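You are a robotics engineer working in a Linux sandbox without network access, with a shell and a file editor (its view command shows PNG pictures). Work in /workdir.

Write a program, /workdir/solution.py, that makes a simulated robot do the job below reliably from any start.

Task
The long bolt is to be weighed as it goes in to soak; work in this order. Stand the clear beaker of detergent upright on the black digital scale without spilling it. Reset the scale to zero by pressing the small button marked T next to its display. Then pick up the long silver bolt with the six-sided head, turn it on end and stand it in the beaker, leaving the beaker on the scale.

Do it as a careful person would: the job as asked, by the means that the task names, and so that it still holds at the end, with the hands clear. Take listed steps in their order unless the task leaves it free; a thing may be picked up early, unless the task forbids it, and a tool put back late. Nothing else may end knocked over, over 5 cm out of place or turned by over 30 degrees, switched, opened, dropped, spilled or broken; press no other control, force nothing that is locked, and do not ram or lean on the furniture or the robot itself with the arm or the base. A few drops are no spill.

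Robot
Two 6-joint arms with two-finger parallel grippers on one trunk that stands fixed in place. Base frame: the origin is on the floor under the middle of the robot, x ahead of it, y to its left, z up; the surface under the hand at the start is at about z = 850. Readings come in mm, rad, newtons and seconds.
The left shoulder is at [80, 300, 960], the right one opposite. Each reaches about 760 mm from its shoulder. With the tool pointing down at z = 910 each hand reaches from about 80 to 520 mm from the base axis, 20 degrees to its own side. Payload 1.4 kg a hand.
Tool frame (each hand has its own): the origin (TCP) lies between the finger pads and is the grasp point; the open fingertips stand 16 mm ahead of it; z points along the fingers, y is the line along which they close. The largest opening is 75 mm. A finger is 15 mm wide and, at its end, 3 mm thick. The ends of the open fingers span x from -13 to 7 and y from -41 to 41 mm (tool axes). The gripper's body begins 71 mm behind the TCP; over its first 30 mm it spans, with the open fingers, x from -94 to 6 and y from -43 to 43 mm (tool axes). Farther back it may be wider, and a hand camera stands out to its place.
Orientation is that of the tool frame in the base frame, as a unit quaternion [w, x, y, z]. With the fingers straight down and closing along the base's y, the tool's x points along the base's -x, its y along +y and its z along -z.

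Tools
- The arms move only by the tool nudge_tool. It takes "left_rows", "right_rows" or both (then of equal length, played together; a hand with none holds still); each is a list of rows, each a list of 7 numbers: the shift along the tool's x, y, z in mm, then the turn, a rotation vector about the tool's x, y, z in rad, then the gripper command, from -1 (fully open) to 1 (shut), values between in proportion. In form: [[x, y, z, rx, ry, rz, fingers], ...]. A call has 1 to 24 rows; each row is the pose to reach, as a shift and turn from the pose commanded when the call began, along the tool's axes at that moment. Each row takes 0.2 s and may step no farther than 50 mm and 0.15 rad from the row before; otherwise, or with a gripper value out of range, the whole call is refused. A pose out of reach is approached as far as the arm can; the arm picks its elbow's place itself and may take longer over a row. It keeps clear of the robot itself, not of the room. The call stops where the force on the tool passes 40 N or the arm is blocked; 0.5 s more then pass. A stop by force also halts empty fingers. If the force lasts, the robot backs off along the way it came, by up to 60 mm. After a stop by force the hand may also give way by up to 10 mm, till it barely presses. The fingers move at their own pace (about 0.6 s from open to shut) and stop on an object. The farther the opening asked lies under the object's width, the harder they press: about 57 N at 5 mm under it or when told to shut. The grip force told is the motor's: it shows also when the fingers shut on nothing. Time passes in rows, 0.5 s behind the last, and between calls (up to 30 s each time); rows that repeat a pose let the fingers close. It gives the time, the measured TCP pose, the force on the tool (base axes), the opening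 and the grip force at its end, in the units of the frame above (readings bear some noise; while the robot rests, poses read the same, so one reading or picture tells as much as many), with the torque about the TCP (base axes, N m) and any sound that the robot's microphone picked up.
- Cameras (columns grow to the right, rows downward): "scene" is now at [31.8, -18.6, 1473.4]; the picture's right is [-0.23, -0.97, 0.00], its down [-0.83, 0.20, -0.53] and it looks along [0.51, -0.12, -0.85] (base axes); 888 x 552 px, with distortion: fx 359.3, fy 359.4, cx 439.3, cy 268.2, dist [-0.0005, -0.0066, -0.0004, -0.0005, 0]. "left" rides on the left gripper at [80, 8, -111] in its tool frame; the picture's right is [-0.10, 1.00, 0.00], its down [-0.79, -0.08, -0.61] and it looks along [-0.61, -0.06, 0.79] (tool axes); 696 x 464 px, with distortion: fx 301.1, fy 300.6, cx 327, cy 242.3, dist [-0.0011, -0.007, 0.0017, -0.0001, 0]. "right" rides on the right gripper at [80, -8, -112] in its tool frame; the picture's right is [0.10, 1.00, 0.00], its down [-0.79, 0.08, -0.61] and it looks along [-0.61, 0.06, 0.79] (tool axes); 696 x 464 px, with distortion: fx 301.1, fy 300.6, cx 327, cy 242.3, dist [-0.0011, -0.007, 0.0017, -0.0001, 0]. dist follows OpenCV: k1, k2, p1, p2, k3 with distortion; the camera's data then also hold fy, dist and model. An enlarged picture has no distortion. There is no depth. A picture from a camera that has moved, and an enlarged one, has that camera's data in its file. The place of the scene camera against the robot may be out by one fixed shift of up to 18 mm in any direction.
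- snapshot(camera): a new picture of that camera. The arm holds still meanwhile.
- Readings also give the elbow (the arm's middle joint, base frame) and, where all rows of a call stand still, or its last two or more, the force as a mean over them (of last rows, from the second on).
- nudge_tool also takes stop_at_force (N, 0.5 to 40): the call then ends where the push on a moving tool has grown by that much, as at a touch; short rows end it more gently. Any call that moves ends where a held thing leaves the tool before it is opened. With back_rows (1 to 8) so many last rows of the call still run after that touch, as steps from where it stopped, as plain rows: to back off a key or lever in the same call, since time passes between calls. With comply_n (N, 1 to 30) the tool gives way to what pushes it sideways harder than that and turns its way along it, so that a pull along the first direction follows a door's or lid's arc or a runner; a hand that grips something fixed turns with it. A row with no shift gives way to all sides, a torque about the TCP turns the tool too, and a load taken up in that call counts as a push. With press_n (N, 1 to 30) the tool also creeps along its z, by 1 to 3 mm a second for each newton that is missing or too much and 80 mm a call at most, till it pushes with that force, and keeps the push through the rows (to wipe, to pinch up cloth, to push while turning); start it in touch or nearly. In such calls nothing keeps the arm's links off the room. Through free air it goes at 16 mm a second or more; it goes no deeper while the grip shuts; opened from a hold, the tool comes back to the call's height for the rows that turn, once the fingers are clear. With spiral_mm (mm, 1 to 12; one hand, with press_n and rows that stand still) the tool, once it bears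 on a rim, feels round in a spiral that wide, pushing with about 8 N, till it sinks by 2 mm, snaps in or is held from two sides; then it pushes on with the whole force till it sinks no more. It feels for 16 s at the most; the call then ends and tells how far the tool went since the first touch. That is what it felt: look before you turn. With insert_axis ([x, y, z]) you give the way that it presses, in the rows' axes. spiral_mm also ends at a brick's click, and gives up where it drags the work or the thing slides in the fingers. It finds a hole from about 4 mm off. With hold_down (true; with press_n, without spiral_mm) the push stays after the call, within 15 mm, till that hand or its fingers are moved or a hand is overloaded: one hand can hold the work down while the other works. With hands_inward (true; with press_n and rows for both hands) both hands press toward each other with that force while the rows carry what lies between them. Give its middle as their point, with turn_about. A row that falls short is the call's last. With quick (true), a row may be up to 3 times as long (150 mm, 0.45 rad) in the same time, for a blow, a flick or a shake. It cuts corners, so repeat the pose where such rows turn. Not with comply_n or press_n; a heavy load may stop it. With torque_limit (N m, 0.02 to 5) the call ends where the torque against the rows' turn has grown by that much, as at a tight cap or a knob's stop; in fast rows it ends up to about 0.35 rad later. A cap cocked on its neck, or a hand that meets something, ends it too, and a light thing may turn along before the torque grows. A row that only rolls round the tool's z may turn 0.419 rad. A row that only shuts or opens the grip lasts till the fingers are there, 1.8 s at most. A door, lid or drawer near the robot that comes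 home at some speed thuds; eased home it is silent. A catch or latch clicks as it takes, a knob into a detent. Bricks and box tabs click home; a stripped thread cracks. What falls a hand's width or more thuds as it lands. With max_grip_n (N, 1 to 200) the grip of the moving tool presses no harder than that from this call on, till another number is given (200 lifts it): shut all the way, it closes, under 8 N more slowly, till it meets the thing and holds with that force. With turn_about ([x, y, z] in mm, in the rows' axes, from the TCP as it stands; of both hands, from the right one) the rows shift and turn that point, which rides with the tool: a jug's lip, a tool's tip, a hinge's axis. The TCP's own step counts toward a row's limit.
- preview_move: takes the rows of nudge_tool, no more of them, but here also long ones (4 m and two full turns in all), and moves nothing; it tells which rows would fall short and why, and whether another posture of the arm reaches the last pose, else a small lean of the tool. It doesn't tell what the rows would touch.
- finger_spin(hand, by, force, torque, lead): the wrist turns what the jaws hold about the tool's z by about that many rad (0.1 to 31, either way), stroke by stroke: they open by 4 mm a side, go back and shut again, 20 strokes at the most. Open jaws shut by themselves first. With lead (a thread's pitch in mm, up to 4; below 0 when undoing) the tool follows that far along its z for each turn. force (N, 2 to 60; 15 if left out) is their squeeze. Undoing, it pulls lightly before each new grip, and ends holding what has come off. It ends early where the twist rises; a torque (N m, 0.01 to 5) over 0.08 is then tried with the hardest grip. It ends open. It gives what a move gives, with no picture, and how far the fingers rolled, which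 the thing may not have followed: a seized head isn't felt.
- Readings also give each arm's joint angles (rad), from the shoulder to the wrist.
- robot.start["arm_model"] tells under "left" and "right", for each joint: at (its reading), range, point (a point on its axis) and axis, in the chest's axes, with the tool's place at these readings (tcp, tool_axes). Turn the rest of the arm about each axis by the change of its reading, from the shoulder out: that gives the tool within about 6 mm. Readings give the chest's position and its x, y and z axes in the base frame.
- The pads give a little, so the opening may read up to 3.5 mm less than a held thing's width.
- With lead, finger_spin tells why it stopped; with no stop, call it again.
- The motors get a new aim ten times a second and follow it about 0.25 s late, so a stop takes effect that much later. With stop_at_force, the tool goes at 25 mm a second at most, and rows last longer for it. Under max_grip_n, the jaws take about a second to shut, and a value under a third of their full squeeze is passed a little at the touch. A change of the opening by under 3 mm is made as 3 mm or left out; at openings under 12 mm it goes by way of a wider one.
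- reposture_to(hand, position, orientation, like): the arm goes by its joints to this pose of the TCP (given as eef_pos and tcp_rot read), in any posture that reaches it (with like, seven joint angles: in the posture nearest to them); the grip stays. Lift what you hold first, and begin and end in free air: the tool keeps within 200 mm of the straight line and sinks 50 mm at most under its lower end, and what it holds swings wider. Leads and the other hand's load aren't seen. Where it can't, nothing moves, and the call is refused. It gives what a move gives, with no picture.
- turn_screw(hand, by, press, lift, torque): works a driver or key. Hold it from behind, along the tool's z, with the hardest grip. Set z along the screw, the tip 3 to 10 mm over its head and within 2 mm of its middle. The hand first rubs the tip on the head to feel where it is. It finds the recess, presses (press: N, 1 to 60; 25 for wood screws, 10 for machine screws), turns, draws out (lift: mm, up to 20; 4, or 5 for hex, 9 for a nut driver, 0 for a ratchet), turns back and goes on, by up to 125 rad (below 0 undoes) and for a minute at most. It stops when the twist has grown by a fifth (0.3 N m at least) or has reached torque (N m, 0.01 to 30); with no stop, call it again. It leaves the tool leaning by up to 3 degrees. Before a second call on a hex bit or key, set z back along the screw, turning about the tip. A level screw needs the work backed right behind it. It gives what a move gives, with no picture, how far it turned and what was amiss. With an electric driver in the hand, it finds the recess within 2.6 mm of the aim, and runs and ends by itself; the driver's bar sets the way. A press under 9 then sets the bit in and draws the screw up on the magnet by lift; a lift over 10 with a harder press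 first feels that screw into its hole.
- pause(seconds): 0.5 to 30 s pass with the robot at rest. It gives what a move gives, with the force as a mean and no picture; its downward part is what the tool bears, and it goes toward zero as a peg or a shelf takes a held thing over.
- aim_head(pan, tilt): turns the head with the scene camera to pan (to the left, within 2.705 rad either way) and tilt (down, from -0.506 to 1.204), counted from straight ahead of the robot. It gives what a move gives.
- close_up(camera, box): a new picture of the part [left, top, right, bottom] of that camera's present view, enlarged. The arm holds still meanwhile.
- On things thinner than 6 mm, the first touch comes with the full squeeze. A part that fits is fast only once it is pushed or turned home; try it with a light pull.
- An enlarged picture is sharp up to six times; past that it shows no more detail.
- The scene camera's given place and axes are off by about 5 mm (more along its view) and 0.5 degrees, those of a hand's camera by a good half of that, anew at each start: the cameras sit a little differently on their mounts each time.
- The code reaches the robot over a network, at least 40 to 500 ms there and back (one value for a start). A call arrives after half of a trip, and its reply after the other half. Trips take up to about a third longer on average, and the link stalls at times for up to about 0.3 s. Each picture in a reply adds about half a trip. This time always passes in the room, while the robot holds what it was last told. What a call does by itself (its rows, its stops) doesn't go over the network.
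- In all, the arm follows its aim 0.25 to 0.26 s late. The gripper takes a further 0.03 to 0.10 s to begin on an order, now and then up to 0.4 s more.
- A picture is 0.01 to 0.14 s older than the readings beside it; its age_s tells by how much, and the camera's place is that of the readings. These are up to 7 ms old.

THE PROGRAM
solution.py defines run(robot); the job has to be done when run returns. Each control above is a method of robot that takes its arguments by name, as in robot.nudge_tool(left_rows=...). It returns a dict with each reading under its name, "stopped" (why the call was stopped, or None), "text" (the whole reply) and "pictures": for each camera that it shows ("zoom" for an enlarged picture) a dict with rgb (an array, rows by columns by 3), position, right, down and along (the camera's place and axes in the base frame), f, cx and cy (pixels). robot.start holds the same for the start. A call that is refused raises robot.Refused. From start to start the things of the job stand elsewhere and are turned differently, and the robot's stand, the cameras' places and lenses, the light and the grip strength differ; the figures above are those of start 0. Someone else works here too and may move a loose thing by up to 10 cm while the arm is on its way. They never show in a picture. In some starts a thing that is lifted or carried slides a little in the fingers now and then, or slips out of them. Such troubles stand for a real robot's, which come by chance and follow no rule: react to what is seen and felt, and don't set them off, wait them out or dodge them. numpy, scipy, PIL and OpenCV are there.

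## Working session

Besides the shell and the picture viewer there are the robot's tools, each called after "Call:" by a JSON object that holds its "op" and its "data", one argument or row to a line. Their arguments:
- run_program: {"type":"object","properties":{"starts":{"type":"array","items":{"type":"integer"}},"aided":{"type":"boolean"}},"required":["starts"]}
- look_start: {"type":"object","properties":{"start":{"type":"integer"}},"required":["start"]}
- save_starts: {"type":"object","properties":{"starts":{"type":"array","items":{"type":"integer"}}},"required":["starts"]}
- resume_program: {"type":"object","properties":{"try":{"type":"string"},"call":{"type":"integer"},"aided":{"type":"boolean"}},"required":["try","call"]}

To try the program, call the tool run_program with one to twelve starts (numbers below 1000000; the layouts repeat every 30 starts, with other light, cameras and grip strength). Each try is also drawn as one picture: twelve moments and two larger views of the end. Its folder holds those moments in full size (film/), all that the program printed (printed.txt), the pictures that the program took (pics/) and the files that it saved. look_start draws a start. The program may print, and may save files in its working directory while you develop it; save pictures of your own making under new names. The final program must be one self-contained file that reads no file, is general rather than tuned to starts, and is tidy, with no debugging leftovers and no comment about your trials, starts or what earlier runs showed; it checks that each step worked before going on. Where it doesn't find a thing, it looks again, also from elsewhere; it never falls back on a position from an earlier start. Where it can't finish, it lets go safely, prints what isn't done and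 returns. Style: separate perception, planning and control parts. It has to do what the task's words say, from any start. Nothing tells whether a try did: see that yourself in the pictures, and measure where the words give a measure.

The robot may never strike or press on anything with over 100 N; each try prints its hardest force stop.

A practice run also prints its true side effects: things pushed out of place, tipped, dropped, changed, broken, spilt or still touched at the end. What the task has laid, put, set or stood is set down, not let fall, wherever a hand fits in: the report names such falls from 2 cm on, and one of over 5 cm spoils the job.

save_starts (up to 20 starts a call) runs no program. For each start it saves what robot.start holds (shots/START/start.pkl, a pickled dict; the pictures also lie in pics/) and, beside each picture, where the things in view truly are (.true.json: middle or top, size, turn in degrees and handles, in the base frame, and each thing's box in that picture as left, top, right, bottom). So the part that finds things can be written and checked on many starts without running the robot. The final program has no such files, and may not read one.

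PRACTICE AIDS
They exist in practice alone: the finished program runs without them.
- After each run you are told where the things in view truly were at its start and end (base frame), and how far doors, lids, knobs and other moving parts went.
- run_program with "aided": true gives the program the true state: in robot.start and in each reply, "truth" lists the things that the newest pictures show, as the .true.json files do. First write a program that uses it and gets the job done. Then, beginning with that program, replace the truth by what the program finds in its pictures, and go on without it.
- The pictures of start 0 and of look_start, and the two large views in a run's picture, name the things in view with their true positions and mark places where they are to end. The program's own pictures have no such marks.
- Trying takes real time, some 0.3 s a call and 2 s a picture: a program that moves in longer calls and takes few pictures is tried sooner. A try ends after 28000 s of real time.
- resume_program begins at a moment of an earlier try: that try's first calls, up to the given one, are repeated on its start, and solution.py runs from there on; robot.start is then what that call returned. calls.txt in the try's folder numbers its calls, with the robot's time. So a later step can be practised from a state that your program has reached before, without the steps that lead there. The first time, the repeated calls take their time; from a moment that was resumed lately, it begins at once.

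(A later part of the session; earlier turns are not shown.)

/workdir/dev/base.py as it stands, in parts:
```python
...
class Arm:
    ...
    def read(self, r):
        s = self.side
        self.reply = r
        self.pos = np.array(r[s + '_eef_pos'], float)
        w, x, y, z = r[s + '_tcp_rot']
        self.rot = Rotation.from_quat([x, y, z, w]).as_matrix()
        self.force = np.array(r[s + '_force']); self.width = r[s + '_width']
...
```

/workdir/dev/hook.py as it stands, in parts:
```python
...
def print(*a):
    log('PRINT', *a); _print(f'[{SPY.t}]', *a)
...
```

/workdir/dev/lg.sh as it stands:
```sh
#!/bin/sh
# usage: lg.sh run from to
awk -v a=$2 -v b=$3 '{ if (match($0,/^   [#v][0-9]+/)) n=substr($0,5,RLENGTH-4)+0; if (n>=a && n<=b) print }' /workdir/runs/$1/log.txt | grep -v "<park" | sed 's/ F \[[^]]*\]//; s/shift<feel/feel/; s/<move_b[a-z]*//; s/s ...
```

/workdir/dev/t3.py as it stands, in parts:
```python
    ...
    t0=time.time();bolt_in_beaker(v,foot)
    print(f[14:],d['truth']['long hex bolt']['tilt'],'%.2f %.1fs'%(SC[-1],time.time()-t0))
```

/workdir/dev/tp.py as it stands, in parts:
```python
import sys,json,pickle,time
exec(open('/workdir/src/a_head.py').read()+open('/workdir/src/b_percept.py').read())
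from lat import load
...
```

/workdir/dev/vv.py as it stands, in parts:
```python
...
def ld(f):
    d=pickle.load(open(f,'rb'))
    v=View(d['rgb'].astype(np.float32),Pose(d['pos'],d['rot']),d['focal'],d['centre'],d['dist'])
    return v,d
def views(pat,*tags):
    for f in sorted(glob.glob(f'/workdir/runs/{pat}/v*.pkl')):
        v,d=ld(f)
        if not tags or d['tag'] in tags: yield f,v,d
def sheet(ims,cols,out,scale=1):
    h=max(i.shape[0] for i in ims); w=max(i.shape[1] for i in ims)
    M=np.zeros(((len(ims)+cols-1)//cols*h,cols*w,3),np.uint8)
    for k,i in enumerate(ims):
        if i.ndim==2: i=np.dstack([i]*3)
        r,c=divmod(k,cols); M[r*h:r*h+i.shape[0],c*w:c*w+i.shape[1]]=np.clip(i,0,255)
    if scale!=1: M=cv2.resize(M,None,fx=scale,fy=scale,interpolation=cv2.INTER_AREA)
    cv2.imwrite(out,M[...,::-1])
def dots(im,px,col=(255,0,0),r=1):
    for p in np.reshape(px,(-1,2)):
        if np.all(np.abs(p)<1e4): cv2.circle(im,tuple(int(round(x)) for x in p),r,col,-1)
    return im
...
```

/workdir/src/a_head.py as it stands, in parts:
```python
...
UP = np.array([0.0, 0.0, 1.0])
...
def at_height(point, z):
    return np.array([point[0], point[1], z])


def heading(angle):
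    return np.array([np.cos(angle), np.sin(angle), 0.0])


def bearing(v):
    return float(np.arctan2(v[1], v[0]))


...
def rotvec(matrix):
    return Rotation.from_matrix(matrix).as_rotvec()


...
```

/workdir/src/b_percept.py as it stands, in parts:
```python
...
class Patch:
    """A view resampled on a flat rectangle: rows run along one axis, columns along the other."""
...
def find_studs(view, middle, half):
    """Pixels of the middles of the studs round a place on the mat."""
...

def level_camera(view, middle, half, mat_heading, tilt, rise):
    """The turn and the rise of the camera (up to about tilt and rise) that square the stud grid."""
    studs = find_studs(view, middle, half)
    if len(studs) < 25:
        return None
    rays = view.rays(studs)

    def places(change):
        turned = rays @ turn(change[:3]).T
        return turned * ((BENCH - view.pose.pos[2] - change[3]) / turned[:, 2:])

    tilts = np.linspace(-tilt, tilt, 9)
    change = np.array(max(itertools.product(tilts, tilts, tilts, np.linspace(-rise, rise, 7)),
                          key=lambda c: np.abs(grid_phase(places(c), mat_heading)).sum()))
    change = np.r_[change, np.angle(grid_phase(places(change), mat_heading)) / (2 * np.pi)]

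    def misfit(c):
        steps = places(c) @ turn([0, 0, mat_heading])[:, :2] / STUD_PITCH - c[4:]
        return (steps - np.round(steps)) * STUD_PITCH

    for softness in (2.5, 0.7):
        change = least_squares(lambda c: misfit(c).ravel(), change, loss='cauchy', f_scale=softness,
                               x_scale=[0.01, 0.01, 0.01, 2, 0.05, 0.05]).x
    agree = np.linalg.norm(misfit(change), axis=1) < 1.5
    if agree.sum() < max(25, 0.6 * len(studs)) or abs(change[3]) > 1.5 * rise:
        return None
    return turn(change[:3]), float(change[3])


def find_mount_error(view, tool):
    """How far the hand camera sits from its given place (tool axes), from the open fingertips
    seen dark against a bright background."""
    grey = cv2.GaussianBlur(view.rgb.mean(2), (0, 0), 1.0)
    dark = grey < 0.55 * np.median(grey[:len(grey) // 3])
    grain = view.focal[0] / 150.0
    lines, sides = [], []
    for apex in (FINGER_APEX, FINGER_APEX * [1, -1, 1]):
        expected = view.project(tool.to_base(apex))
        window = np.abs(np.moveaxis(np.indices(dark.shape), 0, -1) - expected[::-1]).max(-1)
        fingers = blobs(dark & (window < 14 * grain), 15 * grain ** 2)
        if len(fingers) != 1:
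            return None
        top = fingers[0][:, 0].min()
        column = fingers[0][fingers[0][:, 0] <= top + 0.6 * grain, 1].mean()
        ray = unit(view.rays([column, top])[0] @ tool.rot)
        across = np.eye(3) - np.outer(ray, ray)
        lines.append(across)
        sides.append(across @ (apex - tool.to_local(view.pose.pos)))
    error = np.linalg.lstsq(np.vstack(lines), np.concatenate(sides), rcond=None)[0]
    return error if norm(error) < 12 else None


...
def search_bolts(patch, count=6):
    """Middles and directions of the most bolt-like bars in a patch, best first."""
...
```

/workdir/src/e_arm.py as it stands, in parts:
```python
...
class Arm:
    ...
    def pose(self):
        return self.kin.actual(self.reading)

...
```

```bash
cd /workdir && dev/lg.sh 010_start8 95 150 | cut -c1-250; tail -2 runs/010_start8/log.txt
```

```text
 #95 143.7 r 1r [ 542. -278.7 874.3] p16 w 29.6 0.0 feel<take_bolt 
 #96 144.8 r 1r [ 542. -278.8 872.2] p16 w 29.6 0.0 feel<take_bolt 
 #97 145.9 r 1r [ 542.2 -278.7 871.8] p16 w 29.6 0.1 feel<take_bolt 
 #98 146.9 r 1r [ 542.3 -278.8 871.1] p16 w 29.6 0.4 feel<take_bolt 
 #99 148.4 r 2r [ 538.4 -278.4 870.2] p16 w 6.9 52.8 grip<take_bolt |T bolt [536.0, -236.0, 856.0] y 96.0 tilt 1 [850.0, 863.0]
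 #100 150.6 r 7r [ 544.7 -280.6 898.6] p15 w 6.9 53.1 move<take_bolt |T bolt [542.0, -239.0, 882.0] y 96.0 tilt 2 [875.0, 889.0]
 #101 154.1 r 13r [ 507.1 -191.8 1007.4] p45 w 6.9 53.4 travel<insert_bolt |T bolt [492.0, -165.0, 973.0] y 138.0 tilt 50 [932.0, 1015.0]
 #102 157.3 r 12r [ 425. -133.6 1082.8] p77 w 7.0 52.9 travel<insert_bolt |T bolt [433.0, -122.0, 1037.0] y 78.0 tilt 92 [974.0, 1099.0]
 #103 158.4 r 1r [ 423.3 -132.7 1087.7] p78 w 7.0 52.8 settle<travel<insert_bolt |T bolt [432.0, -120.0, 1041.0] y 49.0 tilt 93 [979.0, 1104.0]
 v104 scene insert_bolt = find_held_bolt Bolt(mid [41.8 0. 30.3] y 0 len 124 axis [96.1 0. 27.6])
 #105 162.2 r 12r [ 649.3 -39.7 1119.2] p80 w 7.0 52.8 move<insert_bolt |T bolt [664.0, -31.0, 1072.0] y 14.0 tilt 95 [1010.0, 1135.0]
 #106 164.0 r 5r [ 654.2 -39.1 1100.4] p78 w 7.0 52.8 settle<insert_bolt |T bolt [668.0, -32.0, 1053.0] y 11.0 tilt 93 [990.0, 1115.0]
 #107 167.3 r 12r [ 661.7 -36.9 1002.6] p78 w 7.0 52.5 move<insert_bolt |T bolt [674.0, -28.0, 955.0] y 20.0 tilt 93 [893.0, 1018.0]
 #108 168.3 r 1r [661.2 -37.2 998.4] p78 w 7.0 53.5 feel<insert_bolt |T bolt [673.0, -29.0, 951.0] y 19.0 tilt 93 [889.0, 1014.0]
 #109 169.4 r 1r [661.9 -37. 994.4] p78 w 7.0 52.6 feel<insert_bolt |T bolt [674.0, -28.0, 947.0] y 20.0 tilt 93 [885.0, 1010.0]
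 #110 170.5 r 1r [661. -37.3 990.4] p78 w 7.0 52.8 feel<insert_bolt |T bolt [673.0, -29.0, 944.0] y 19.0 tilt 93 [881.0, 1006.0]
 #111 171.5 r 1r [661.8 -37.1 985.9] p78 w 7.0 53.5 feel<insert_bolt |T bolt [674.0, -29.0, 940.0] y 20.0 tilt 93 [877.0, 1002.0]
 #112 172.6 r 1r [661.9 -37.5 981.8] p78 w 7.0 53.3 feel<insert_bolt |T bolt [674.0, -29.0, 936.0] y 19.0 tilt 93 [873.0, 998.0]
 #113 173.7 r 1r [661.8 -37.3 979.9] p78 w 7.0 53.0 feel<insert_bolt |T bolt [674.0, -28.0, 934.0] y 20.0 tilt 93 [872.0, 997.0]
 #114 174.8 r 1r [663.4 -36.7 979.6] p79 w 7.0 53.0 feel<insert_bolt |T bolt [676.0, -28.0, 934.0] y 20.0 tilt 94 [872.0, 997.0]
 #115 175.9 r 1r [663.4 -36.2 979.6] p79 w 7.0 53.0 feel<insert_bolt 
 #116 177.0 r 1r [663.5 -36.5 979.9] p79 w 7.0 52.8 feel<insert_bolt 
 #117 183.0 r 2r [663.8 -36. 980.6] p80 w 56.8 0.0 grip<insert_bolt |T cup [675.0, -28.0, 915.0] y 8.0 tilt 0 [868.0, 963.0] |T bolt [668.0, -26.0, 926.0] y 16.0 tilt 122 [870.0, 982.0]
 #118 185.3 r 7r [645.9 -44.6 989.2] p74 w 57.5 0.1 move<insert_bolt |T cup [651.0, -39.0, 920.0] y 8.0 tilt 5 [869.0, 972.0] |T bolt [645.0, -36.0, 931.0] y 14.0 tilt 116 [873.0, 990.0]
 #119 187.7 r 7r [ 648.3 -44.6 1024.1] p78 w 57.5 0.1 settle<insert_bolt |T cup [658.0, -36.0, 955.0] y 8.0 tilt 1 [907.0, 1003.0] |T bolt [651.0, -33.0, 965.0] y 16.0 tilt 121 [909.0, 1022.0]
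 #120 189.6 r 5r [ 584.1 -73. 1040. ] p79 w 57.5 0.1 shift<insert_bolt |T cup [594.0, -63.0, 973.0] y 8.0 tilt 0 [925.0, 1020.0] |T bolt [587.0, -61.0, 983.0] y 16.0 tilt 122 [927.0, 1039.0] |T cup [396.0, -417.0, 1071.0] y -37.0 tilt 9 [1016.0, 1126
 v124 scene see_scale = find_scale Scale(btn [578.6 -84. 871. ] zero None) = reads_zero False
 v125 scene overview |T cup [398.0, -417.0, 1088.0] y -37.0 tilt 8 [1034.0, 1141.0] |T bolt [393.0, -410.0, 1097.0] y -27.0 tilt 130 [1045.0, 1150.0]
 v128 scene overview |T bolt [394.0, -410.0, 1097.0] y -27.0 tilt 130 [1045.0, 1150.0]
 v131 scene overview |T bolt [394.0, -410.0, 1098.0] y -27.0 tilt 130 [1045.0, 1150.0]
 v134 scene overview
 v137 scene overview
PRINT Looking again: the beaker is not to be seen.
 v140 scene see_scale = find_scale Scale(btn [578.6 -84. 871. ] zero None) = reads_zero False
 v141 scene overview |T cup [399.0, -417.0, 1088.0] y -37.0 tilt 8 [1035.0, 1142.0] |T cup [399.0, -417.0, 1089.0] y -37.0 tilt 8 [1035.0, 1142.0]
 v144 scene overview
 v147 scene overview
 v150 scene overview
left bend [ 0.   0.   0.  -0.3  3.4  1.6] trim [-7.3  1.7 -2.7] mount [0.2 0.6 1.4]
right bend [ 0.   0.   0.   4.3 -0.   3.2] trim [16.1 -6.3  1.2] mount [0. 0. 0.]
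```

```bash
cd /workdir && dev/lg.sh 010_start10 10 40 | cut -c1-200; dev/lg.sh 010_start12 10 40 | cut -c1-200;  dev/lg.sh 010_start4 85 115 | cut -c1-250
```

```text
 v010 scene calibrate = level_camera (rot[-0.1 -0. -0.3], -6.61)
 v011 scene overview
 v012 scene see_scale = find_scale Scale(btn [577.7 -82.8 871. ] zero None) = reads_zero True
 v013 left calibrate_camera = find_mount_error [ 1.5 -1.9 -1.4]
 #14 23.6 l 16r [ 421.3 74.8 1005.6] p20 w 75.1 0.1 travel<calibrate_joints<<genexpr> 
 v015 left calibrate_joints = level_camera (rot[-1.6 -2.6 -0.6], -2.87)
 v016 left calibrate_joints = find_scale None
 #17 26.8 l 5r [ 353.1 -9.8 1005.8] p20 w 75.1 0.0 travel<calibrate_joints<<genexpr> 
 v018 left calibrate_joints = level_camera (rot[ 0.2 -0.5 0.1], -2.88)
 v019 left calibrate_joints = find_scale None
 #20 30.6 l 8r [ 463.8 167.9 1002.7] p19 w 75.1 0.1 travel<calibrate_joints<<genexpr> 
 v021 left calibrate_joints = level_camera (rot[-0.6 0.1 -0.2], 2.31)
 v022 left calibrate_joints = find_scale None
 v024 scene see_scale = find_scale Scale(btn [577.6 -82.8 871. ] zero None) = reads_zero True
PRINT Looking again: the left hand could not take its bearings.
 v025 scene calibrate = level_camera (rot[-0. -0. -0.], -0.16)
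 v026 scene see_scale = find_scale Scale(btn [578.2 -83. 871. ] zero None) = reads_zero True
 v027 left calibrate_camera = find_mount_error [ 0.4 -0.3 0.4]
 #28 42.7 l 16r [ 421. 76. 1009.3] p21 w 75.1 0.0 travel<calibrate_joints<<genexpr> 
 v029 left calibrate_joints = level_camera (rot[0.3 0.4 0. ], 1.03)
 v030 left calibrate_joints = find_scale None
 #31 45.9 l 5r [ 351.9 -9.6 1005. ] p20 w 75.1 0.0 travel<calibrate_joints<<genexpr> 
 v032 left calibrate_joints = level_camera (rot[ 0. -0.7 0.1], -3.31)
 v033 left calibrate_joints = find_scale None
 #34 49.8 l 8r [ 464.6 167.2 1000.3] p19 w 75.1 0.1 travel<calibrate_joints<<genexpr> 
 v035 left calibrate_joints = level_camera (rot[-0.4 0.4 -0.1], 3.02)
 v036 left calibrate_joints = find_scale None
 v038 scene see_scale = find_scale Scale(btn [578.2 -83. 871. ] zero None) = reads_zero True
PRINT Looking again: the left hand could not take its bearings.
 v039 scene calibrate = level_camera (rot[-0. 0. 0.], 0.06)
 v040 scene see_scale = find_scale Scale(btn [577.7 -82.9 871. ] zero None) = reads_zero True

 v010 scene calibrate = level_camera (rot[ 0.5 -0.3 0.1], -10.38)
 v011 scene overview
 v012 scene see_scale = find_scale Scale(btn [ 625.9 -138.4 871. ] zero None) = reads_zero True
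 v013 left calibrate_camera = find_mount_error [-0.4 -0.4 -3.3]
 #14 21.8 l 16r [ 414.3 61.5 1005.4] p21 w 75.0 0.0 travel<calibrate_joints<<genexpr> 
 v015 left calibrate_joints = level_camera (rot[ 1.2 -2.9 -4.6], -1.41)
 v016 left calibrate_joints = find_scale Scale(btn [ 624.3 -142.3 871. ] zero None)
 v018 scene see_scale = find_scale Scale(btn [ 626. -138.4 871. ] zero None) = reads_zero True
 v019 right calibrate_camera = find_mount_error [ 7.2 1.8 -6.1]
 #20 31.3 r 15r [ 457.6 -150.3 1009.2] p21 w 75.0 0.0 travel<calibrate_joints<<genexpr> 
 v021 right calibrate_joints = level_camera None
 #22 33.6 r 5r [ 408.8 -54. 1005. ] p20 w 75.0 0.1 travel<calibrate_joints<<genexpr> 
 v023 right calibrate_joints = level_camera (rot[-0.5 0.5 -3.3], -1.14)
 v024 right calibrate_joints = find_scale None
 #25 37.0 r 8r [ 481.2 -246.1 999.9] p19 w 75.0 0.2 travel<calibrate_joints<<genexpr> 
 v026 right calibrate_joints = level_camera (rot[0.8 0.6 0.4], 2.95)
 v027 right calibrate_joints = find_scale None
 v029 scene see_scale = find_scale Scale(btn [ 625.9 -138.4 871. ] zero None) = reads_zero True
PRINT Looking again: the right hand could not take its bearings.
 v030 scene calibrate = level_camera (rot[ 0. 0. -0.], 0.33)
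 v031 scene see_scale = find_scale Scale(btn [ 625.3 -138.3 871. ] zero None) = reads_zero True
 v032 right calibrate_camera = find_mount_error [ 0.7 -0.1 -0.1]
 #33 47.5 r 15r [ 455.9 -145.5 1009. ] p21 w 75.0 0.1 travel<calibrate_joints<<genexpr> 
 v034 right calibrate_joints = level_camera (rot[-0.4 -0.5 -0.3], -1.31)
 v035 right calibrate_joints = find_scale Scale(btn [ 626.8 -138.7 871. ] zero None)
 v037 scene see_scale = find_scale Scale(btn [ 625.3 -138.3 871. ] zero None) = reads_zero True
 v038 scene overview
 v039 scene locate_beaker = fit_beaker [564.3 128.3 850. ] = plan_carry Carry(right p64 -5 0)
 #40 56.6 r 9r [ 529.2 -167.2 1110.4] p60 w 75.0 0.1 travel<close_in_on_beaker 

 v085 right look_from = find_scale Scale(btn [ 626.3 -142.4 873.6] zero None) = reads_zero True
 v087 scene see_scale = find_scale Scale(btn [ 627.3 -140.8 871. ] zero None) = reads_zero True
 v088 scene overview
 v089 scene locate_beaker = fit_beaker [727. -94.8 868. ]
 v090 scene overview
 v091 scene locate_bolt = fit_bolt Bolt(mid [ 518.1 -110.6 855. ] y -102 len 124 axis [-20.5 -97.9 0. ]) = plan_neck_pinch None
 v092 scene bare_mat = plan_relay (Pinch(right at 58.0 s1 a-24 b0), Bolt(mid [ 405. -280. 855.] y 90 len 124 axis [ 0. 100. 0.]))
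 #93 147.1 r 11r [ 496.3 -286.8 1098.5] p52 w 75.1 0.1 travel<take_bolt<relay_bolt 
 #94 150.2 r 11r [ 512.5 -140.2 931.1] p24 w 75.1 0.2 travel<take_bolt<relay_bolt 
 #95 151.3 r 1r [ 513. -139.8 922.9] p24 w 75.1 0.1 settle<travel<take_bolt 
 v096 right take_bolt = fit_bolt None
PRINT Looking again: the bolt is no longer where it was.
 v100 scene see_scale = find_scale Scale(btn [ 627.3 -140.7 871. ] zero None) = reads_zero True
 v101 scene overview
 v102 scene locate_beaker = fit_beaker [727. -94.8 868. ]
 v103 scene overview
 v104 scene locate_bolt = fit_bolt Bolt(mid [ 518.1 -110.6 855. ] y -102 len 124 axis [-20.5 -97.9 0. ]) = plan_neck_pinch None
 v105 scene bare_mat = plan_relay (Pinch(right at 58.0 s1 a-24 b0), Bolt(mid [ 405. -280. 855.] y 90 len 124 axis [ 0. 100. 0.]))
 #106 168.0 r 11r [ 495. -286.5 1097.9] p52 w 75.1 0.1 travel<take_bolt<relay_bolt 
 #107 171.1 r 11r [ 514. -140.9 932.1] p25 w 75.1 0.0 travel<take_bolt<relay_bolt 
 #108 172.2 r 1r [ 511.3 -140.6 920.8] p24 w 75.1 0.0 settle<travel<take_bolt 
 v109 right take_bolt = fit_bolt None
PRINT Looking again: the bolt is no longer where it was.
 v112 scene see_scale = find_scale Scale(btn [ 627.3 -140.7 871. ] zero None) = reads_zero True
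 v113 scene overview
 v114 scene locate_beaker = fit_beaker [727. -94.8 868. ]
 v115 scene overview
```

```bash
cd /workdir/dev && cat > t1.py <<'E'
from vv import *
ims=[]
for n in ('010_start10/v016','010_start10/v019','010_start10/v022','010_start12/v021','010_start12/v024','010_start12/v027','010_start12/v035','010_start4/v096'):
    v,d=ld(f'/workdir/runs/{n}.pkl')
    ims.append(v.rgb)
sheet(ims,4,'/workdir/view/m.png',0.65)
E
python t1.py
```

```text
(no output)
```

View /workdir/view/m.png

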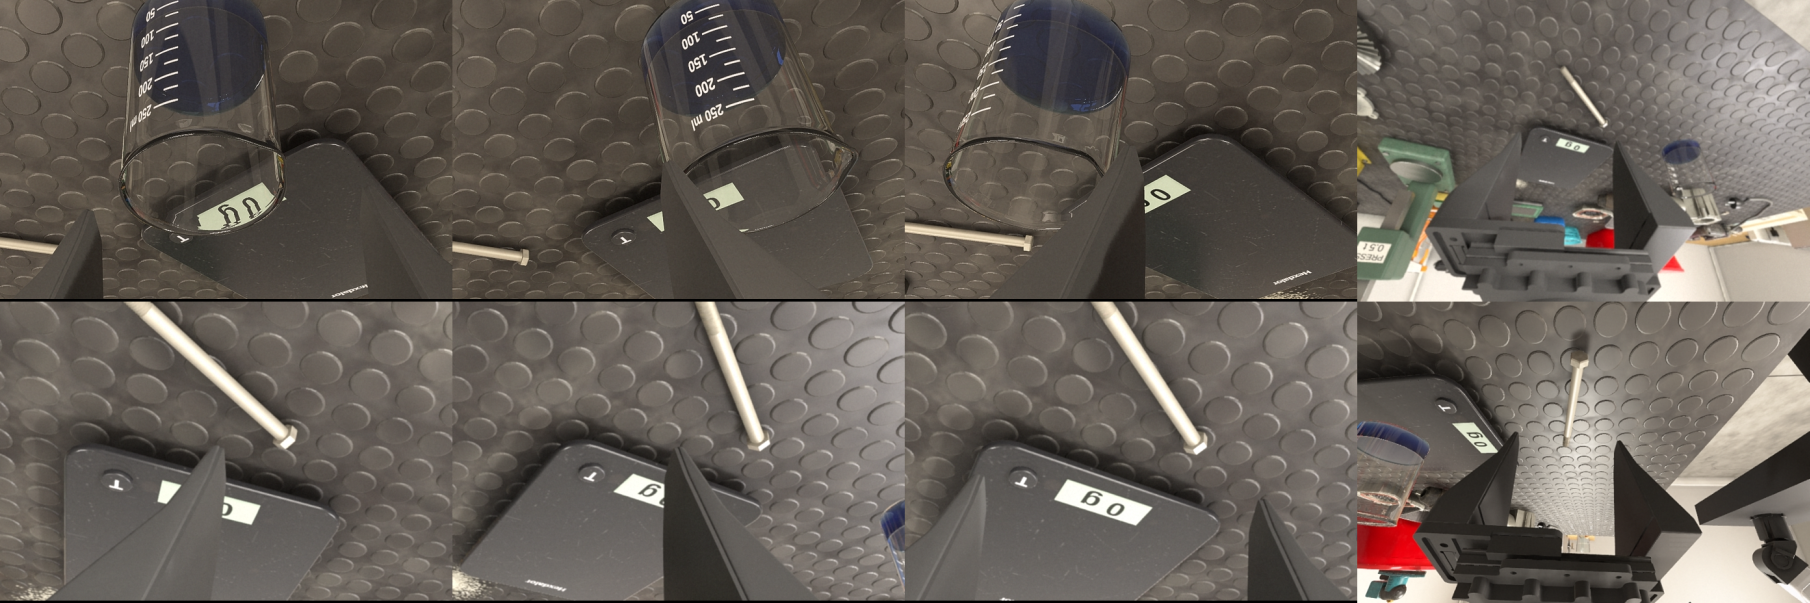

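```bash
cd /workdir/dev && cat > t1.py <<'E'
from vv import *
v,d=ld('/workdir/runs/010_start12/v021.pkl')
yaw=bearing(d['tool'][:,2]); mid=v.pose.pos+140*heading(yaw)
st=find_studs(v,mid,170); print(len(st))
im=v.rgb.astype(np.uint8).copy(); dots(im,st,r=2)
for tilt,rise in ((7.5,14),(6,10),(9,14),(5,7)):
    r=level_camera(v,mid,170,0.0,np.radians(tilt),rise); print(r and (np.degrees(rotvec(r[0])),r[1]))
v2,d2=ld('/workdir/runs/010_start4/v091.pkl')
sheet([im,v2.rgb],2,'/workdir/view/m.png',1)
E
python t1.py; cd ..; dev/lg.sh 010_start6 80 115 | cut -c1-220;  dev/lg.sh 010_start11 84 165 | grep -v "feel<" | cut -c1-220
```

```text
92
(array([ 0.2,  1.2, -3.1]), 1.6355518868675885)
(array([ 0.2,  1.2, -3.1]), 1.6355479879165082)
(array([ 0.2,  1.2, -3.1]), 1.6355548650291192)
(array([ 0.2,  1.2, -3.1]), 1.6355539865783828)

 #80 101.6 r 1r [565.8 -42. 938.4] p45 w 0.0 0.0 settle<look_from 
 v081 right look_from = find_scale Scale(btn [573.6 -39.8 874.1] zero None) = reads_zero True
 v083 scene see_scale = find_scale Scale(btn [574.7 -36.4 871. ] zero None) = reads_zero True
 v084 scene overview
 v085 scene locate_beaker = fit_beaker [680.4 14. 868. ]
 v086 scene overview
 v087 scene locate_bolt = fit_bolt Bolt(mid [469.1 -82.5 855. ] y 106 len 123 axis [-28.4 95.9 0. ]) = plan_neck_pinch Pinch(right at 22.0 s1 a20 b0)
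 #88 110.7 r 12r [ 471.1 -263.1 1083.6] p47 w 74.9 0.1 travel<take_bolt 
 #89 113.7 r 12r [ 480.1 -111.1 932.8] p20 w 74.9 0.1 travel<take_bolt 
 #90 114.5 r 1r [ 476.9 -106.8 924.5] p20 w 74.9 0.0 settle<travel<take_bolt 
 v091 right take_bolt = fit_bolt Bolt(mid [467.6 -83. 855. ] y 106 len 124 axis [-26.8 96.3 0. ])
 #92 116.2 r 4r [ 476.7 -121.4 889.2] p20 w 56.8 0.0 move<take_bolt |T bolt [535.0, -117.0, 856.0] y 98.0 tilt 0 [850.0, 862.0]
 #93 117.5 r 1r [ 479.1 -126.8 886.5] p20 w 39.0 0.1 settle<take_bolt 
 #94 118.3 r 1r [ 479.1 -127.1 885.2] p20 w 29.8 0.0 feel<take_bolt 
 #95 119.6 r 1r [ 479.9 -126.3 880.9] p20 w 27.0 0.0 feel<take_bolt 
 #96 120.4 r 1r [ 481.9 -126.2 878.3] p20 w 27.0 0.1 feel<take_bolt 
 #97 121.3 r 1r [ 480.4 -125.9 873.8] p20 w 27.0 0.2 feel<take_bolt 
 #98 122.2 r 1r [ 480. -126.7 869.1] p20 w 27.0 0.0 feel<take_bolt 
 #99 123.0 r 1r [ 480.6 -126.4 866. ] p20 w 27.0 0.1 feel<take_bolt 
 #100 123.9 r 1r [ 480.7 -126.6 865.5] p20 w 27.0 0.4 feel<take_bolt 
 #101 124.7 r 1r [ 480.2 -125. 865.4] p21 w 27.0 0.4 feel<take_bolt 
 #102 125.9 r 2r [ 478.8 -125.6 865.2] p21 w 0.0 44.4 grip<take_bolt 
 #103 127.2 r 2r [ 488.7 -123.1 865.7] p21 w 27.9 0.0 grip<take_bolt 
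PRINT Looking again: the fingers missed the bolt.
 #104 128.8 r 5r [ 478.6 -125.6 892.9] p21 w 27.9 0.0 shift<clear_hands 
 v107 scene see_scale = find_scale Scale(btn [574.7 -36.4 871. ] zero None) = reads_zero True
 v108 scene overview
 v109 scene locate_beaker = fit_beaker [681.1 14. 868. ]
 v110 scene overview
 v111 scene locate_bolt = fit_bolt Bolt(mid [ 536.5 -118.2 855. ] y 98 len 123 axis [-14.5 98.9 0. ]) = plan_neck_pinch Pinch(right at 22.0 s1 a14 b-7)
 #112 139.9 r 12r [ 495.5 -273.3 1093.2] p48 w 75.0 0.0 travel<take_bolt 
 #113 142.7 r 11r [ 534.8 -144.9 934.3] p16 w 75.0 0.1 travel<take_bolt 
 #114 144.1 r 4r [ 529.6 -138.5 925.6] p15 w 75.0 0.1 settle<travel<take_bolt 
 v115 right take_bolt = fit_bolt Bolt(mid [ 534.5 -118.1 855. ] y 98 len 124 axis [-13.6 99.1 0. ])

 v084 scene overview
 v085 scene locate_beaker = fit_beaker [674.6 10.1 868. ]
 v086 scene overview
 v087 scene locate_bolt = fit_bolt Bolt(mid [476.7 30.7 855. ] y -63 len 123 axis [ 45.5 -89.1 0. ]) = plan_neck_pinch None
 v088 scene bare_mat = plan_relay (Pinch(left at 58.0 s-1 a-16 b0), Bolt(mid [405. 40. 855.] y -105 len 124 axis [-25.9 -96.6 0. ]))
 #89 115.5 l 10r [ 493.9 226.4 1100.8] p51 w 75.0 0.0 travel<take_bolt<relay_bolt 
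 #90 118.3 l 10r [470.4 49.9 934.1] p17 w 75.0 0.1 travel<take_bolt<relay_bolt 
 #91 119.2 l 1r [467.8 48.8 927. ] p16 w 75.0 0.1 settle<travel<take_bolt 
 v092 left take_bolt = fit_bolt Bolt(mid [472.1 32.3 855. ] y -63 len 125 axis [ 46. -88.8 0. ])
 #93 121.1 l 4r [468.8 39.8 891.6] p16 w 28.0 0.0 move<take_bolt<relay_bolt 
 #94 121.9 l 1r [467.4 38.9 886.1] p16 w 28.0 0.1 settle<take_bolt 
 #95 122.8 l 1r [468. 38.7 886. ] p16 w 28.0 0.0 settle<take_bolt 
 #96 123.6 l 1r [469.1 37.6 884.3] p16 w 28.0 0.0 settle<take_bolt 
 #97 124.5 l 1r [467.3 38.6 884. ] p16 w 28.0 0.1 settle<take_bolt 
 #98 125.4 l 1r [469. 38.4 890.1] p16 w 28.0 0.0 settle<take_bolt 
 #107 133.7 l 2r [467.7 38. 866.5] p16 w 6.8 53.4 grip<take_bolt<relay_bolt |T bolt [477.0, 30.0, 856.0] y -63.0 tilt 2 [850.0, 863.0]
 #108 135.8 l 7r [469.2 37.7 909.3] p17 w 6.8 53.3 move<take_bolt<relay_bolt |T bolt [479.0, 29.0, 899.0] y -63.0 tilt 2 [892.0, 906.0]
 #109 138.5 l 10r [410.3 50.6 893.8] p15 w 6.8 53.0 travel<lay_bolt<relay_bolt |T bolt [416.0, 44.0, 883.0] y -105.0 tilt 2 [875.0, 891.0]
 #110 139.4 l 1r [406.2 47.1 892.2] p16 w 6.8 52.7 settle<travel<lay_bolt |T bolt [412.0, 41.0, 881.0] y -105.0 tilt 1 [874.0, 889.0]
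 #123 151.2 l 2r [410.9 44.8 866.5] p17 w 27.8 0.1 grip<lay_bolt<relay_bolt |T bolt [412.0, 39.0, 856.0] y -105.0 tilt 0 [850.0, 862.0]
 #124 152.9 l 5r [407. 47.3 899. ] p16 w 27.8 0.1 shift<lay_bolt<relay_bolt 
 #125 154.6 l 5r [407.2 47. 945.9] p16 w 27.8 0.0 shift<clear_hands 
 v128 scene see_scale = find_scale Scale(btn [570.2 -36.6 871. ] zero None) = reads_zero True
 v129 scene overview
 v130 scene locate_beaker = fit_beaker [674.6 10.1 868. ]
 v131 scene overview
 v132 scene locate_bolt = fit_bolt Bolt(mid [407.9 37.6 855. ] y -106 len 123 axis [-27.4 -96.2 0. ]) = plan_neck_pinch Pinch(left at 22.0 s1 a20 b0)
 #133 166.3 l 12r [ 445.5 224.9 1066.6] p48 w 74.5 0.0 travel<take_bolt 
 #134 169.4 l 12r [415.9 65.3 928.9] p20 w 74.5 0.2 travel<take_bolt 
 v135 left take_bolt = fit_bolt Bolt(mid [405.2 42. 855. ] y -105 len 124 axis [-26.4 -96.5 0. ])
 #136 171.2 l 4r [418.1 81.2 891.4] p20 w 28.2 0.1 move<take_bolt |T bolt [353.0, 32.0, 856.0] y -119.0 tilt 0 [850.0, 862.0]
 #137 172.1 l 1r [416.7 85. 886.7] p20 w 28.2 0.0 settle<take_bolt 
 #146 180.5 l 2r [417.6 84.3 865.4] p21 w 0.0 37.8 grip<take_bolt 
 #147 181.8 l 2r [426.8 82. 865.9] p22 w 28.0 0.1 grip<take_bolt 
PRINT Looking again: the fingers missed the bolt.
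 #148 183.4 l 5r [414.6 85.5 889.3] p21 w 28.0 0.0 shift<clear_hands 
 v152 scene see_scale = find_scale Scale(btn [570.2 -36.6 871. ] zero None) = reads_zero True
 v153 scene overview
 v154 scene locate_beaker = fit_beaker [674.6 10.1 868. ]
 v155 scene overview
 v156 scene locate_bolt = fit_bolt Bolt(mid [348.5 30.3 855. ] y -119 len 123 axis [-48.4 -87.5 0. ]) = plan_neck_pinch Pinch(left at 22.0 s1 a20 b0)
 #157 196.8 l 12r [ 419.4 206.5 1048.7] p45 w 74.5 0.0 travel<take_bolt 
 #158 199.7 l 11r [361.7 56.1 922. ] p19 w 74.5 0.1 travel<take_bolt 
 v159 left take_bolt = fit_bolt Bolt(mid [346.4 33.8 855. ] y -119 len 124 axis [-48.2 -87.6 0. ])
 #160 201.5 l 4r [369.1 70.8 890.9] p20 w 27.5 0.0 move<take_bolt 
 #161 202.4 l 1r [365.5 72.7 883.5] p20 w 27.5 0.0 settle<take_bolt 
 #162 203.3 l 1r [366.5 73.1 886.9] p20 w 27.5 0.0 settle<take_bolt 
```

View /workdir/view/m.png

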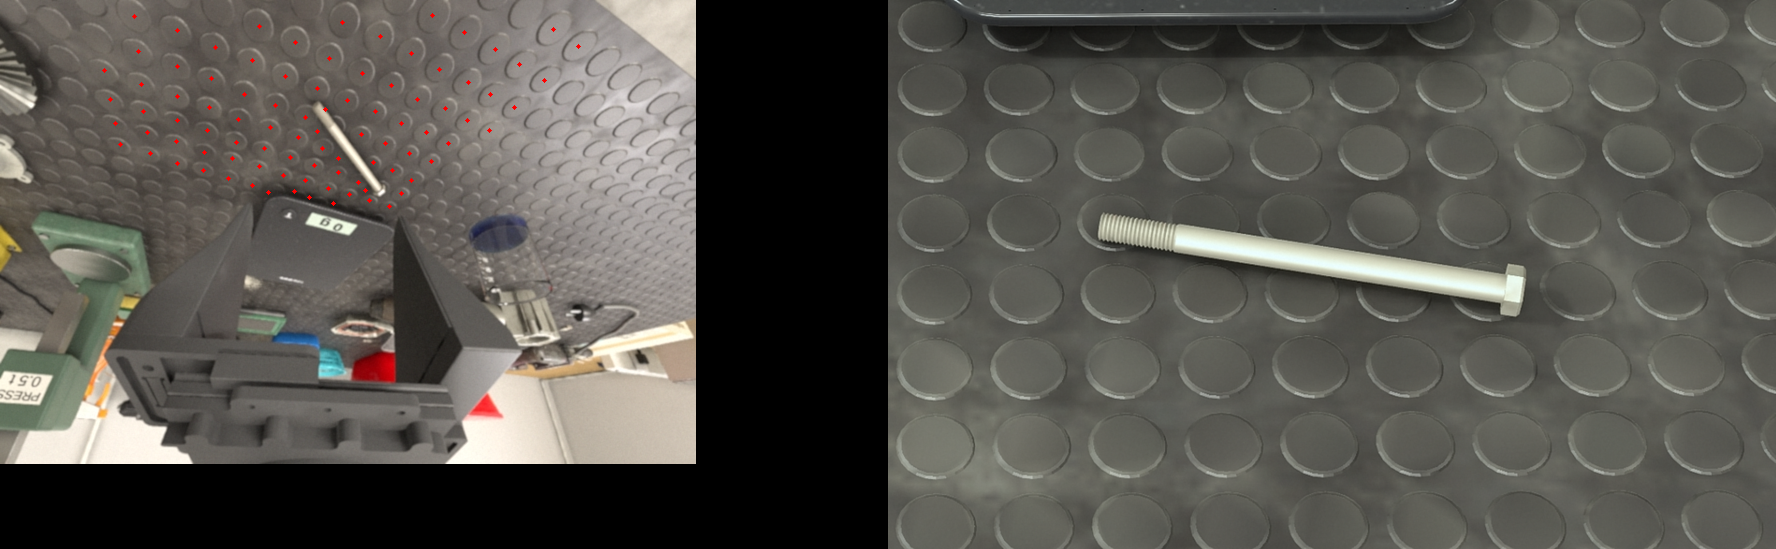

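```bash
cd /workdir/dev && cat > t1.py <<'E'
from vv import *
src=open('/workdir/src/b_percept.py').read()
a=src.index('def level_camera'); b=src.index('def find_mount_error')
exec(src[a:b].replace("    if agree.sum() <","    print(len(studs),agree.sum(),'%.2f'%(agree.mean()),np.degrees(change[:3]),'%.1f'%change[3],end=' | ')\n    if agree.sum() <"))
for f,v,d in views('01[0]*','calibrate_joints'):
    if v.focal[0]>310 or ('start10' in f and f[-7:-4]>'030'): continue
    yaw=bearing(d['tool'][:,2]); print(f[19:],end=' ')
    for ahead,half in ((140,170),(100,140)):
        level_camera(v,v.pose.pos+ahead*heading(yaw),half,0.0,np.radians(7.5),14)
    print()
ims=[]
for n in ('010_start4/v091','010_start4/v096'):
    v,d=ld(f'/workdir/runs/{n}.pkl'); t=d['truth']['long hex bolt']
    ax=heading(np.radians(t['yaw']))
    p=Patch(v,at_height(t['centre'],855.),[92,24],0.3,[ax,np.cross(UP,ax)])
    ims.append(p.rgb.transpose(1,0,2))
    print(search_bolts(Patch(v,at_height(t['centre'],855.),100,1.5),2))
sheet(ims,1,'/workdir/view/m.png',2)
E
python t1.py
```

```text
tart10/v015.pkl 91 74 0.81 [-1.6 -2.6 -0.6] -3.0 | 53 41 0.77 [-1.8 -2.7 -0.8] -3.4 | 
tart10/v018.pkl 79 67 0.85 [ 0.2 -0.5  0.1] -2.9 | 45 39 0.87 [ 0.2 -1.   0.1] -4.3 | 
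tart10/v021.pkl 95 86 0.91 [-0.5  0.2 -0.2] 2.5 | 54 52 0.96 [-0.6  0.3 -0.4] 2.8 | 
tart10/v029.pkl 85 61 0.72 [0.2 0.4 0.1] 0.9 | 50 41 0.82 [ 0.1 -0.3  0.1] -0.6 | 
tart11/v015.pkl 87 56 0.64 [ 1.8 -1.1 -1.9] -1.4 | 52 38 0.73 [ 1.7 -1.2 -1.9] -1.6 | 
tart11/v022.pkl 98 67 0.68 [-1.  -0.3  2.7] 0.4 | 54 46 0.85 [-0.9 -0.3  2.7] 0.5 | 
tart12/v015.pkl 86 72 0.84 [ 1.2 -2.9 -4.6] -1.5 | 52 47 0.90 [ 1.2 -3.1 -4.6] -2.1 | 
tart12/v021.pkl 92 58 0.63 [ 0.2  1.2 -3.1] 1.6 | 52 37 0.71 [-0.1  0.7 -3.4] 0.0 | 
tart12/v023.pkl 88 61 0.69 [-0.5  0.4 -3.3] -1.4 | 47 36 0.77 [-0.6 -0.  -3.4] -2.2 | 
tart12/v026.pkl 95 65 0.68 [0.7 0.6 0.4] 3.4 | 58 44 0.76 [0.5 0.4 0.2] 2.3 | 
tart12/v034.pkl 89 62 0.70 [-0.3 -0.5 -0.3] -1.3 | 49 39 0.80 [-0.3 -0.6 -0.3] -1.4 | 
tart13/v015.pkl 103 92 0.89 [-1.5 -5.2 -3.5] -2.8 | 54 48 0.89 [-1.6 -4.9 -3.6] -1.8 | 
tart13/v021.pkl 93 85 0.91 [-1.4 -2.  -2.7] -0.9 | 56 53 0.95 [-1.5 -1.8 -2.7] 0.1 | 
tart4/v015.pkl 82 60 0.73 [2.9 0.7 2.1] 0.9 | 42 31 0.74 [3.2 0.3 2.4] -0.2 | 
tart4/v022.pkl 91 80 0.88 [ 0.6 -3.4  0.2] -0.6 | 59 54 0.92 [ 0.5 -3.4  0.2] -0.4 | 
tart6/v014.pkl 91 64 0.70 [ 3.  -1.3 -4.3] 0.6 | 53 39 0.74 [ 2.6 -1.  -4.5] 1.5 | 
tart6/v020.pkl 87 51 0.59 [-4.2  2.   2.2] 2.1 | 53 38 0.72 [-4.3  2.2  2.3] 2.6 | 
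tart8/v015.pkl 84 59 0.70 [ 2.1 -1.6  2.7] -2.5 | 53 36 0.68 [ 1.7 -1.6  2.5] -3.6 | 
tart8/v021.pkl 94 57 0.61 [-1.   4.3 -3. ] 6.7 | 49 42 0.86 [-1.4  4.7 -3.2] 7.4 | 
tart9/v016.pkl 84 61 0.73 [-0.3 -1.5 -0.6] -2.7 | 50 37 0.74 [-0.1 -1.5 -0.5] -2.1 | 
tart9/v022.pkl 91 78 0.86 [ 0.4 -2.8 -3.2] -1.9 | 49 46 0.94 [ 0.6 -2.6 -3.1] -1.7 | 
[(array([ 517., -110.,  855.]), array([0.2, 1. , 0. ])), (array([613. , -87.5, 855. ]), array([0., 1., 0.]))]
[(array([613. , -96.5, 855. ]), array([0., 1., 0.]))]
```

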